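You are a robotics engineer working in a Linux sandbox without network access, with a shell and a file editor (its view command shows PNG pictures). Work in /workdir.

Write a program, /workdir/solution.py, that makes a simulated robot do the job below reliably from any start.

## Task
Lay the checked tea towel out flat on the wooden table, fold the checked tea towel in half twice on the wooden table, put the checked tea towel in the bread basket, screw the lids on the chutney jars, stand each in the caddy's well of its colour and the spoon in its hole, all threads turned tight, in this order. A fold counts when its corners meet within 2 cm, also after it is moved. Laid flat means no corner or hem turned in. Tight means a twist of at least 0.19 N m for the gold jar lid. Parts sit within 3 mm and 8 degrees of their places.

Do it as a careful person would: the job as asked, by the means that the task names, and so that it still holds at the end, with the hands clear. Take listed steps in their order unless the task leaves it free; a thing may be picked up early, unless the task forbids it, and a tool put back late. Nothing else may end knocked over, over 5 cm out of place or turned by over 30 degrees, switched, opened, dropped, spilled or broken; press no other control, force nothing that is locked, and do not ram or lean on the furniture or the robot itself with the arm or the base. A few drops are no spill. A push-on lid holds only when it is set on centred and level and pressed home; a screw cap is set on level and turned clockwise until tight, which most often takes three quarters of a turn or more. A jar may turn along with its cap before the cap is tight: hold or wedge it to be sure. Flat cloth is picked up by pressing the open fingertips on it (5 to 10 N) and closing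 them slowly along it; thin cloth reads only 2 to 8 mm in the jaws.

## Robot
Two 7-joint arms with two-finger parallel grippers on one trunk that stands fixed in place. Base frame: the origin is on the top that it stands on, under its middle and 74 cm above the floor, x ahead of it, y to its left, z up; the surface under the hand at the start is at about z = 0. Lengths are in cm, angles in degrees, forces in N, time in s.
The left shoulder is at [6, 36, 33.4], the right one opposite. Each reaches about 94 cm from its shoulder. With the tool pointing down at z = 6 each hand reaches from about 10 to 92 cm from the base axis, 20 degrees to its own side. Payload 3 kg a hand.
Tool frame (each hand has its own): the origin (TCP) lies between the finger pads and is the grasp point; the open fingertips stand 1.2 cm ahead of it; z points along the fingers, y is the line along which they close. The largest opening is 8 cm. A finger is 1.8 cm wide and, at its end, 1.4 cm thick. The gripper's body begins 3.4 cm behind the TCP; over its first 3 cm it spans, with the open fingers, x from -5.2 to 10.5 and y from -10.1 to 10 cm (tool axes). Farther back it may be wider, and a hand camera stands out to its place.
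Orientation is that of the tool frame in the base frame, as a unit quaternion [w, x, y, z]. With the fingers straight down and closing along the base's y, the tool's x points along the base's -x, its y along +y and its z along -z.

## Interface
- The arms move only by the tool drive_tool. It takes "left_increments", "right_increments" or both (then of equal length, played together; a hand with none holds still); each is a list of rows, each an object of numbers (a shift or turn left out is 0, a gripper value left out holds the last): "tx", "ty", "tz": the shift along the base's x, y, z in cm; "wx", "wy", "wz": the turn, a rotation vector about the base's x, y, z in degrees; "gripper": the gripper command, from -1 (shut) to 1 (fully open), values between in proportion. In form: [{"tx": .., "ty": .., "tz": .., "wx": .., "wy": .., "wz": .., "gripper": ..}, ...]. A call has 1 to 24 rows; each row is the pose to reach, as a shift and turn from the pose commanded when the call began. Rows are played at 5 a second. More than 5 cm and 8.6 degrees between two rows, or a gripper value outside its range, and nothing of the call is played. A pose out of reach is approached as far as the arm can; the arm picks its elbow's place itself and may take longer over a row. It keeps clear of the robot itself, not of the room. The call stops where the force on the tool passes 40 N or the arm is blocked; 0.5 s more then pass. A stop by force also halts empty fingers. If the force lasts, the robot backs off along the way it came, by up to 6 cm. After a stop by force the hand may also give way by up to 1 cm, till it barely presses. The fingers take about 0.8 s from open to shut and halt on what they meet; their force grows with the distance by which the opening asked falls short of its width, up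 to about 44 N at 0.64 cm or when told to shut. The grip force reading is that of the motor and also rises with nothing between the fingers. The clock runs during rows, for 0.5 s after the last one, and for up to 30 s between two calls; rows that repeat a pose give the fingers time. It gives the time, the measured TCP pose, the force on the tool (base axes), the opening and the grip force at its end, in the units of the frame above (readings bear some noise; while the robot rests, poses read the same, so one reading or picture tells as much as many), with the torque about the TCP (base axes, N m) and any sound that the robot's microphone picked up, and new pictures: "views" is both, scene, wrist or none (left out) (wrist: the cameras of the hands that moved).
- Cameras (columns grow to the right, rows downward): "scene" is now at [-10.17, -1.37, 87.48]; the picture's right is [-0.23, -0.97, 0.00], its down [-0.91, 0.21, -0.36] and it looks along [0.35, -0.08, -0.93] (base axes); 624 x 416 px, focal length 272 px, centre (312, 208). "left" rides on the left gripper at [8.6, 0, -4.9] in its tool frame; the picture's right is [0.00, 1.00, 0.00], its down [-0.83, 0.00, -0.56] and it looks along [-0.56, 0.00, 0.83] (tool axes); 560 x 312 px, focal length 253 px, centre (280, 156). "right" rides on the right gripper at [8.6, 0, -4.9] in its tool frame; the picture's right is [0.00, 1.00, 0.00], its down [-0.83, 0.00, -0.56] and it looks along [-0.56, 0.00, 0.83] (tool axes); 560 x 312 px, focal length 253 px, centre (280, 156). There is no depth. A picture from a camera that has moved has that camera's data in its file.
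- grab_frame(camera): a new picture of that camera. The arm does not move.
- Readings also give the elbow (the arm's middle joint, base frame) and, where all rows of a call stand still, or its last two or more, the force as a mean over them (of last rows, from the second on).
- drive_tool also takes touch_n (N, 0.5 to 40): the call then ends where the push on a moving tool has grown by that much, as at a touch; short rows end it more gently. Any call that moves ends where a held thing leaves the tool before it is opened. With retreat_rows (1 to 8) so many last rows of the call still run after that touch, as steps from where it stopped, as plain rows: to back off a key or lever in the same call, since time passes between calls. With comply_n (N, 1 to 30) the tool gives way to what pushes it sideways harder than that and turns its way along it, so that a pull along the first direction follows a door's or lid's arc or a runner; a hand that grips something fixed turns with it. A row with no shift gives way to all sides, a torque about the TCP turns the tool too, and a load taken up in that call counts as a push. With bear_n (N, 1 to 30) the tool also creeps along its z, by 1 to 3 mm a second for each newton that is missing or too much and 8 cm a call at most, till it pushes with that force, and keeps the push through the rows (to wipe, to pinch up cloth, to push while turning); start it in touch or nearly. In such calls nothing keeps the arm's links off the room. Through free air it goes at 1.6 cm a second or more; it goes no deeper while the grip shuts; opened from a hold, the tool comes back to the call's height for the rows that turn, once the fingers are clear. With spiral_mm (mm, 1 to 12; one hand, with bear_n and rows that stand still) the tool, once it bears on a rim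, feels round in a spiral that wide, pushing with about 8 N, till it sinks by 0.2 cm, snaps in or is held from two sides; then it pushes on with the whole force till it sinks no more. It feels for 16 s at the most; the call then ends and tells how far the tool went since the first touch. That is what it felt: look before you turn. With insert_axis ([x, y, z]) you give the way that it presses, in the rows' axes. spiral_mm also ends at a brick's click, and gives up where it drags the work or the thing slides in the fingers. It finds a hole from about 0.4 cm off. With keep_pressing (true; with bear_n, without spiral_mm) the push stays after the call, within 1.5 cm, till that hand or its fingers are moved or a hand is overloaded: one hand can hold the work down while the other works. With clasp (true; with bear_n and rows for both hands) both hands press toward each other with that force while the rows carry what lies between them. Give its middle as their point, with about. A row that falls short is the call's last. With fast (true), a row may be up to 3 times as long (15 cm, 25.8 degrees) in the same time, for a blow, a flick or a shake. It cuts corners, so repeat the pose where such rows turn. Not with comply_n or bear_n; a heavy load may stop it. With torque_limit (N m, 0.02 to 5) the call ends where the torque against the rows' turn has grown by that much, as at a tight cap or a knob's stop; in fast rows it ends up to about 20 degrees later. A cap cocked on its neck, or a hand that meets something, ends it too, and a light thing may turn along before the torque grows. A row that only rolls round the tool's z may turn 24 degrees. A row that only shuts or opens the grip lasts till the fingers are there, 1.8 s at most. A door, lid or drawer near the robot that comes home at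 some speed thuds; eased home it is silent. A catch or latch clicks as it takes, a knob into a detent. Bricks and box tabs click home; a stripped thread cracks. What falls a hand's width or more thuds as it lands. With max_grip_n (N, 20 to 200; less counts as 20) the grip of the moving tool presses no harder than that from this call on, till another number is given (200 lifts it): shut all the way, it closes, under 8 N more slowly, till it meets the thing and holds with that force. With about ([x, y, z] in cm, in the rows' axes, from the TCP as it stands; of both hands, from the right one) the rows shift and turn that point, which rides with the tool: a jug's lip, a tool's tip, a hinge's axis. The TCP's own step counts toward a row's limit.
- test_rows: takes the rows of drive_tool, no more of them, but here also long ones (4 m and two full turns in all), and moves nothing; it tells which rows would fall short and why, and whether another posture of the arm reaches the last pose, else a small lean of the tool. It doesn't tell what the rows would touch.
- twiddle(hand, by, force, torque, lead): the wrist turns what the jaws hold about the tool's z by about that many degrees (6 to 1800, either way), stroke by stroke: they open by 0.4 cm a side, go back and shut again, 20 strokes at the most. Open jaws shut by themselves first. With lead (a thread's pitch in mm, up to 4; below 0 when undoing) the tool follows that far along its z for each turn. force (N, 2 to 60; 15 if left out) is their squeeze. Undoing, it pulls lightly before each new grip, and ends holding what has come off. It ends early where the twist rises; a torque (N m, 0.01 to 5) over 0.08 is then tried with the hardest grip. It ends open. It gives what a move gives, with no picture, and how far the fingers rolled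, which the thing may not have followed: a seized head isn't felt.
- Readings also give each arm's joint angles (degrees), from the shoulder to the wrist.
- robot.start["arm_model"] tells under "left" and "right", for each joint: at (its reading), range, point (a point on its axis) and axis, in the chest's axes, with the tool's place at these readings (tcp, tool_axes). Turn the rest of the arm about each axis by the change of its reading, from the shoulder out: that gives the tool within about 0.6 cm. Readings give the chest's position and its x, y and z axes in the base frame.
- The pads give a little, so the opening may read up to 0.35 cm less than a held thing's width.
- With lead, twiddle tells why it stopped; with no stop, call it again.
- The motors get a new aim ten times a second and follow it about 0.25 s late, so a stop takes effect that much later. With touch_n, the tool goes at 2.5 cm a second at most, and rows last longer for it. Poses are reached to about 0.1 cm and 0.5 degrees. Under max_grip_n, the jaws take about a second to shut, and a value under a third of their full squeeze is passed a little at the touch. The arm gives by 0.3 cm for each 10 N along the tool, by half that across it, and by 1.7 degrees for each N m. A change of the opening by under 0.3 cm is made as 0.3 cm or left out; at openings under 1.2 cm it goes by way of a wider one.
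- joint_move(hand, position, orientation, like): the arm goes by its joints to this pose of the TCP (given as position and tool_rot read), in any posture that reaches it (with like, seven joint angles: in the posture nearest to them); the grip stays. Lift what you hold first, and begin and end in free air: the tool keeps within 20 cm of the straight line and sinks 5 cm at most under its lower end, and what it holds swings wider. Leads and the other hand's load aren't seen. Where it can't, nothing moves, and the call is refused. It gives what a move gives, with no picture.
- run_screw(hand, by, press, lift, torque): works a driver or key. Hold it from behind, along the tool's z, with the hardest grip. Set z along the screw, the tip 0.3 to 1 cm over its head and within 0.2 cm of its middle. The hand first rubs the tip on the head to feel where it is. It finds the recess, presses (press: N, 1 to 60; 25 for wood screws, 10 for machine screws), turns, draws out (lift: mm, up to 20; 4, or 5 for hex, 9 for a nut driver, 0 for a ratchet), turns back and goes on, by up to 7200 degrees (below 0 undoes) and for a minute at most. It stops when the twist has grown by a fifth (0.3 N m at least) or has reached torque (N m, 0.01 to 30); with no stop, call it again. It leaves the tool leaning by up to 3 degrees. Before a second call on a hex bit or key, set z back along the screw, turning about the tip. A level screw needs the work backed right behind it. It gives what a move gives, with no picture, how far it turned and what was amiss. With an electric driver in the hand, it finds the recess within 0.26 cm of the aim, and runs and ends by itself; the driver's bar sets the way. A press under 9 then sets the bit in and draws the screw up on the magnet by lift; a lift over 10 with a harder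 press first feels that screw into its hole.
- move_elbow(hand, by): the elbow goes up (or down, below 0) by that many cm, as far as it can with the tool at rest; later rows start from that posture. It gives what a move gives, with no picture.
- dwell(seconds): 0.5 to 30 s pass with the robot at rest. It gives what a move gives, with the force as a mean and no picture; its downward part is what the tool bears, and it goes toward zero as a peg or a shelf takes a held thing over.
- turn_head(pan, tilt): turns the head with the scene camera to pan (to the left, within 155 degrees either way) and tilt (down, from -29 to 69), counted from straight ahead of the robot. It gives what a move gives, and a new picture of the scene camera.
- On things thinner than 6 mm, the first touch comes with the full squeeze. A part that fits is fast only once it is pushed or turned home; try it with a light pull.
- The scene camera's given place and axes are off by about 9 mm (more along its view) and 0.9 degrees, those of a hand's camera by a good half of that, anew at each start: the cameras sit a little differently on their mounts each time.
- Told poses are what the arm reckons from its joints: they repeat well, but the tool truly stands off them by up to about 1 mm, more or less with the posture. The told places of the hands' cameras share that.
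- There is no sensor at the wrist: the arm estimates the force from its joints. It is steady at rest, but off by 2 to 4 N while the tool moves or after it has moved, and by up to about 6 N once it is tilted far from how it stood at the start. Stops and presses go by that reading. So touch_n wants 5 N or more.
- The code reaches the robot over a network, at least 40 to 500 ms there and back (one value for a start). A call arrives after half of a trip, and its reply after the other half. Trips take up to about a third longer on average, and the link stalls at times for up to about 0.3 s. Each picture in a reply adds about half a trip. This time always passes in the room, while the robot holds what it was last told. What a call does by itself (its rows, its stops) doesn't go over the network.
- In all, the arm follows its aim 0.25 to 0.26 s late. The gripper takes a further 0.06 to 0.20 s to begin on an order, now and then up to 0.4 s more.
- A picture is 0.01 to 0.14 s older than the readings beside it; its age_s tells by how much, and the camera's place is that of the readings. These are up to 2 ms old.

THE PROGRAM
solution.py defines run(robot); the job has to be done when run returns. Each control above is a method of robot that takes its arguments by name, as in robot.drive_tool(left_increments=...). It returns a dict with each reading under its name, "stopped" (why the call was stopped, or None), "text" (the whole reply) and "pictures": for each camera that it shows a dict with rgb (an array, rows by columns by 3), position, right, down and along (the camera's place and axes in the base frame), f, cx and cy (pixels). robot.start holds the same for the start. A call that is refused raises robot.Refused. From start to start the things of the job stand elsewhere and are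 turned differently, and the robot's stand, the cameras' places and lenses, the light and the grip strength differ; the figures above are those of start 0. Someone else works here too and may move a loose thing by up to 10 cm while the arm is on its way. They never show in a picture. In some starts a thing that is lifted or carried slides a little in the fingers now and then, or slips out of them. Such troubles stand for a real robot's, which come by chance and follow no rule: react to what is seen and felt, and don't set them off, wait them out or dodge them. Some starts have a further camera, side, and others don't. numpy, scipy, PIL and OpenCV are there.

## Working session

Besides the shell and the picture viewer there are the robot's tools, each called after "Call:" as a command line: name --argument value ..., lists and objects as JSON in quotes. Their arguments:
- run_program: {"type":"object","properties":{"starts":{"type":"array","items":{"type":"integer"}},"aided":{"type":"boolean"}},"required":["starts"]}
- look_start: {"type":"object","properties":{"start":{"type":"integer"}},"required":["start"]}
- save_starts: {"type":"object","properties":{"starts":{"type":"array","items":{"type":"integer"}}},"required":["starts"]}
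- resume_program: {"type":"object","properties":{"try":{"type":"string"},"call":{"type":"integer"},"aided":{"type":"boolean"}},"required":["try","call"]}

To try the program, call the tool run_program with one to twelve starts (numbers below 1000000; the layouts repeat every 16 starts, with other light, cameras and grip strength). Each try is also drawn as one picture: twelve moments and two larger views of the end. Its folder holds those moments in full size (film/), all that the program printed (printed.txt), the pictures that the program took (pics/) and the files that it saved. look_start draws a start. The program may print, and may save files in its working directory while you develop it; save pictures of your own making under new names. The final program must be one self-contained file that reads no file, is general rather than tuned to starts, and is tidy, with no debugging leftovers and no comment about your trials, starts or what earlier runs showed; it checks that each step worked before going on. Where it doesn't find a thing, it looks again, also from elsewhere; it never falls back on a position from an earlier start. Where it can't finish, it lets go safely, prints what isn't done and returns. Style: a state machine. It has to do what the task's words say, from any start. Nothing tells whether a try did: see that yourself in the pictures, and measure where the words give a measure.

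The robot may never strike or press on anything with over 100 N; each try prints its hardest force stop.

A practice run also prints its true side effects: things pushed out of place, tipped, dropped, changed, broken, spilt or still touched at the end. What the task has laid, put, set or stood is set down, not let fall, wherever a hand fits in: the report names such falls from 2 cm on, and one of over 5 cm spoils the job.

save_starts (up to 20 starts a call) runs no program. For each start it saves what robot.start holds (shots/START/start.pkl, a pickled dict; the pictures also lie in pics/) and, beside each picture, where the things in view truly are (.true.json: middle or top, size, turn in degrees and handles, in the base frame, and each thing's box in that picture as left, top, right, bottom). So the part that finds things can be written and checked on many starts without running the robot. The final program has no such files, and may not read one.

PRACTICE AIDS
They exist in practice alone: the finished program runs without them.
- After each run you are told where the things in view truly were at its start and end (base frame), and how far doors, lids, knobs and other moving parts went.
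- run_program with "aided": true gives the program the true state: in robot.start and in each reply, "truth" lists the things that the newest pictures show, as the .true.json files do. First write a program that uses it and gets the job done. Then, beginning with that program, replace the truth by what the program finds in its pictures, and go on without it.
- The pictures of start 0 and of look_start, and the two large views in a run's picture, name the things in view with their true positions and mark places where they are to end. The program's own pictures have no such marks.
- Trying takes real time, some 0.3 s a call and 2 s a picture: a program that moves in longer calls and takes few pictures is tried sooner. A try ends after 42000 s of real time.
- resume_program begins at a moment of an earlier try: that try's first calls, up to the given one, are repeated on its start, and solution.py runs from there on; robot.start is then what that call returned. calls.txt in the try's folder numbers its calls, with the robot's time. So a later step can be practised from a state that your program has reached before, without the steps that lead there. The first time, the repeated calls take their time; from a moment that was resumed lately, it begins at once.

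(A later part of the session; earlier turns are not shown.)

View /tmp/m.png

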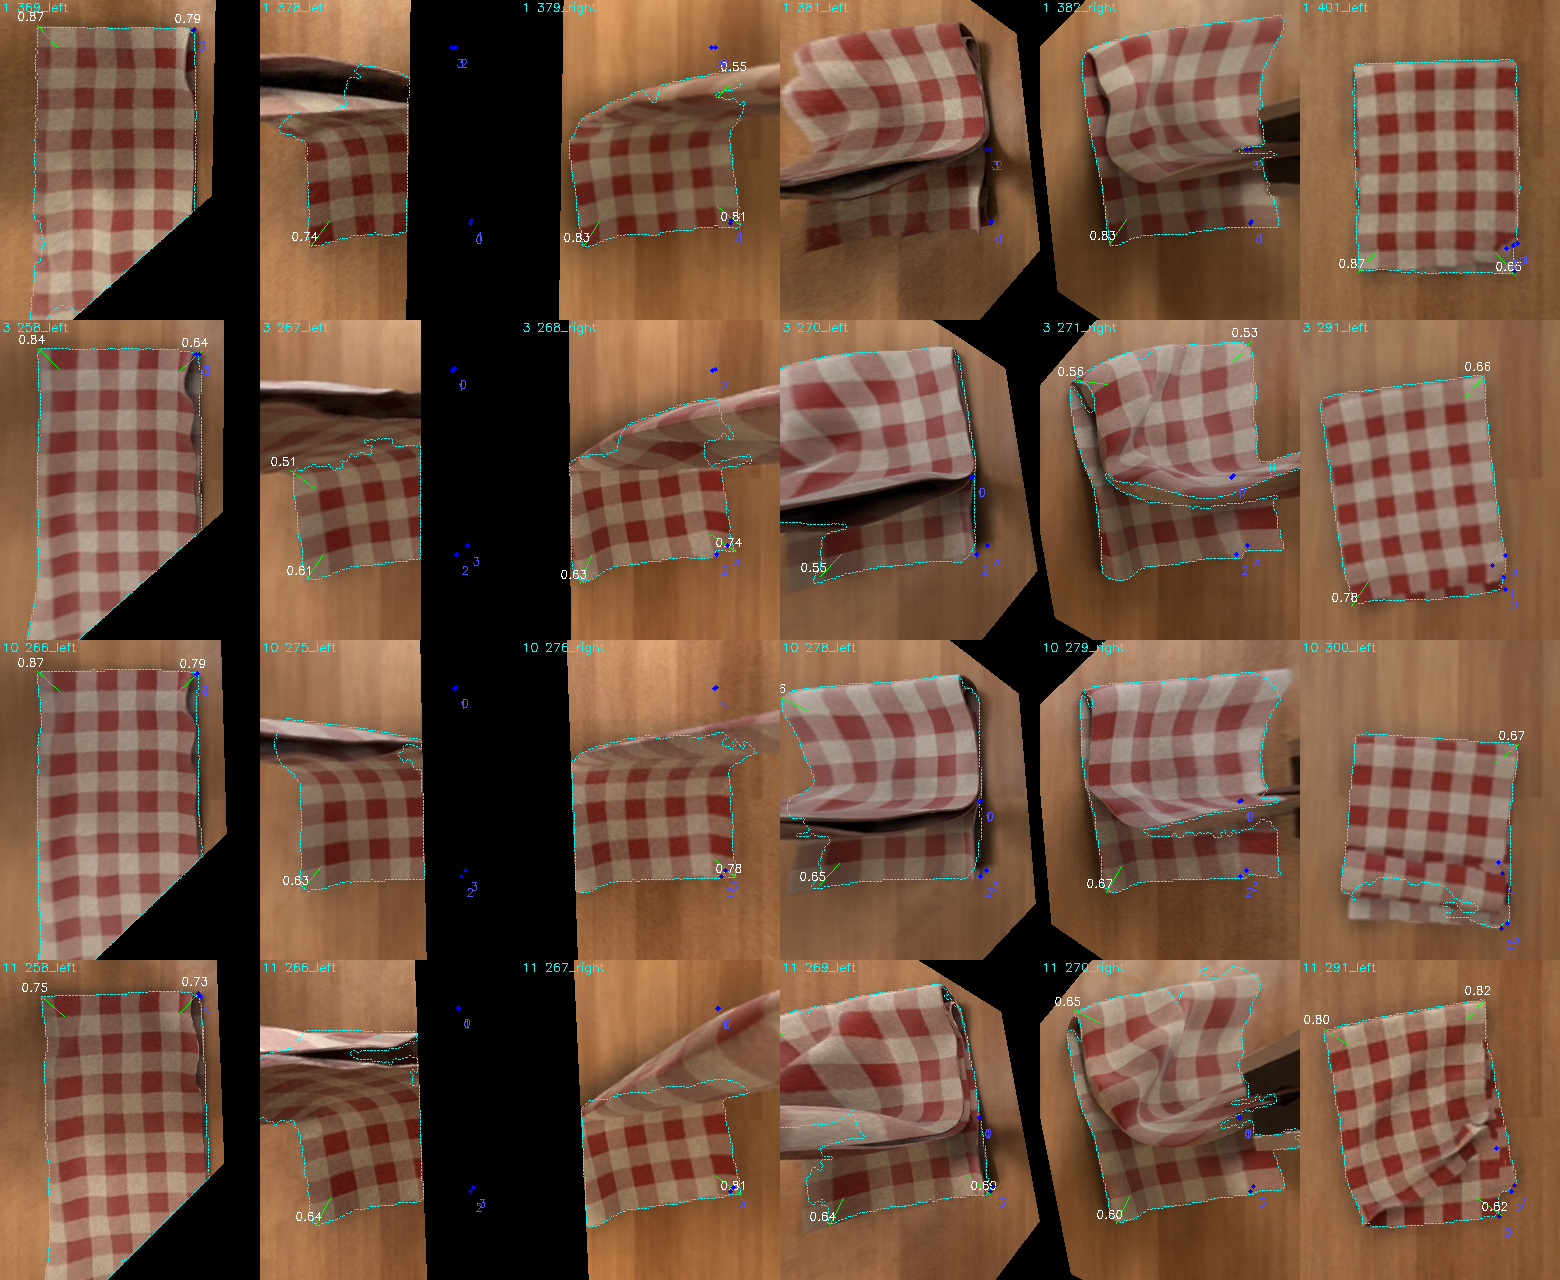

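```bash
cd /workdir && wc -l src/*.py
```

```text
  191 src/a_base.py
   97 src/b_view.py
  202 src/c_parts.py
  156 src/d_towel.py
   36 src/e_basket.py
  166 src/f_robot.py
  506 src/g_towel.py
  396 src/h_jars.py
   38 src/z_main.py
 1788 total
```

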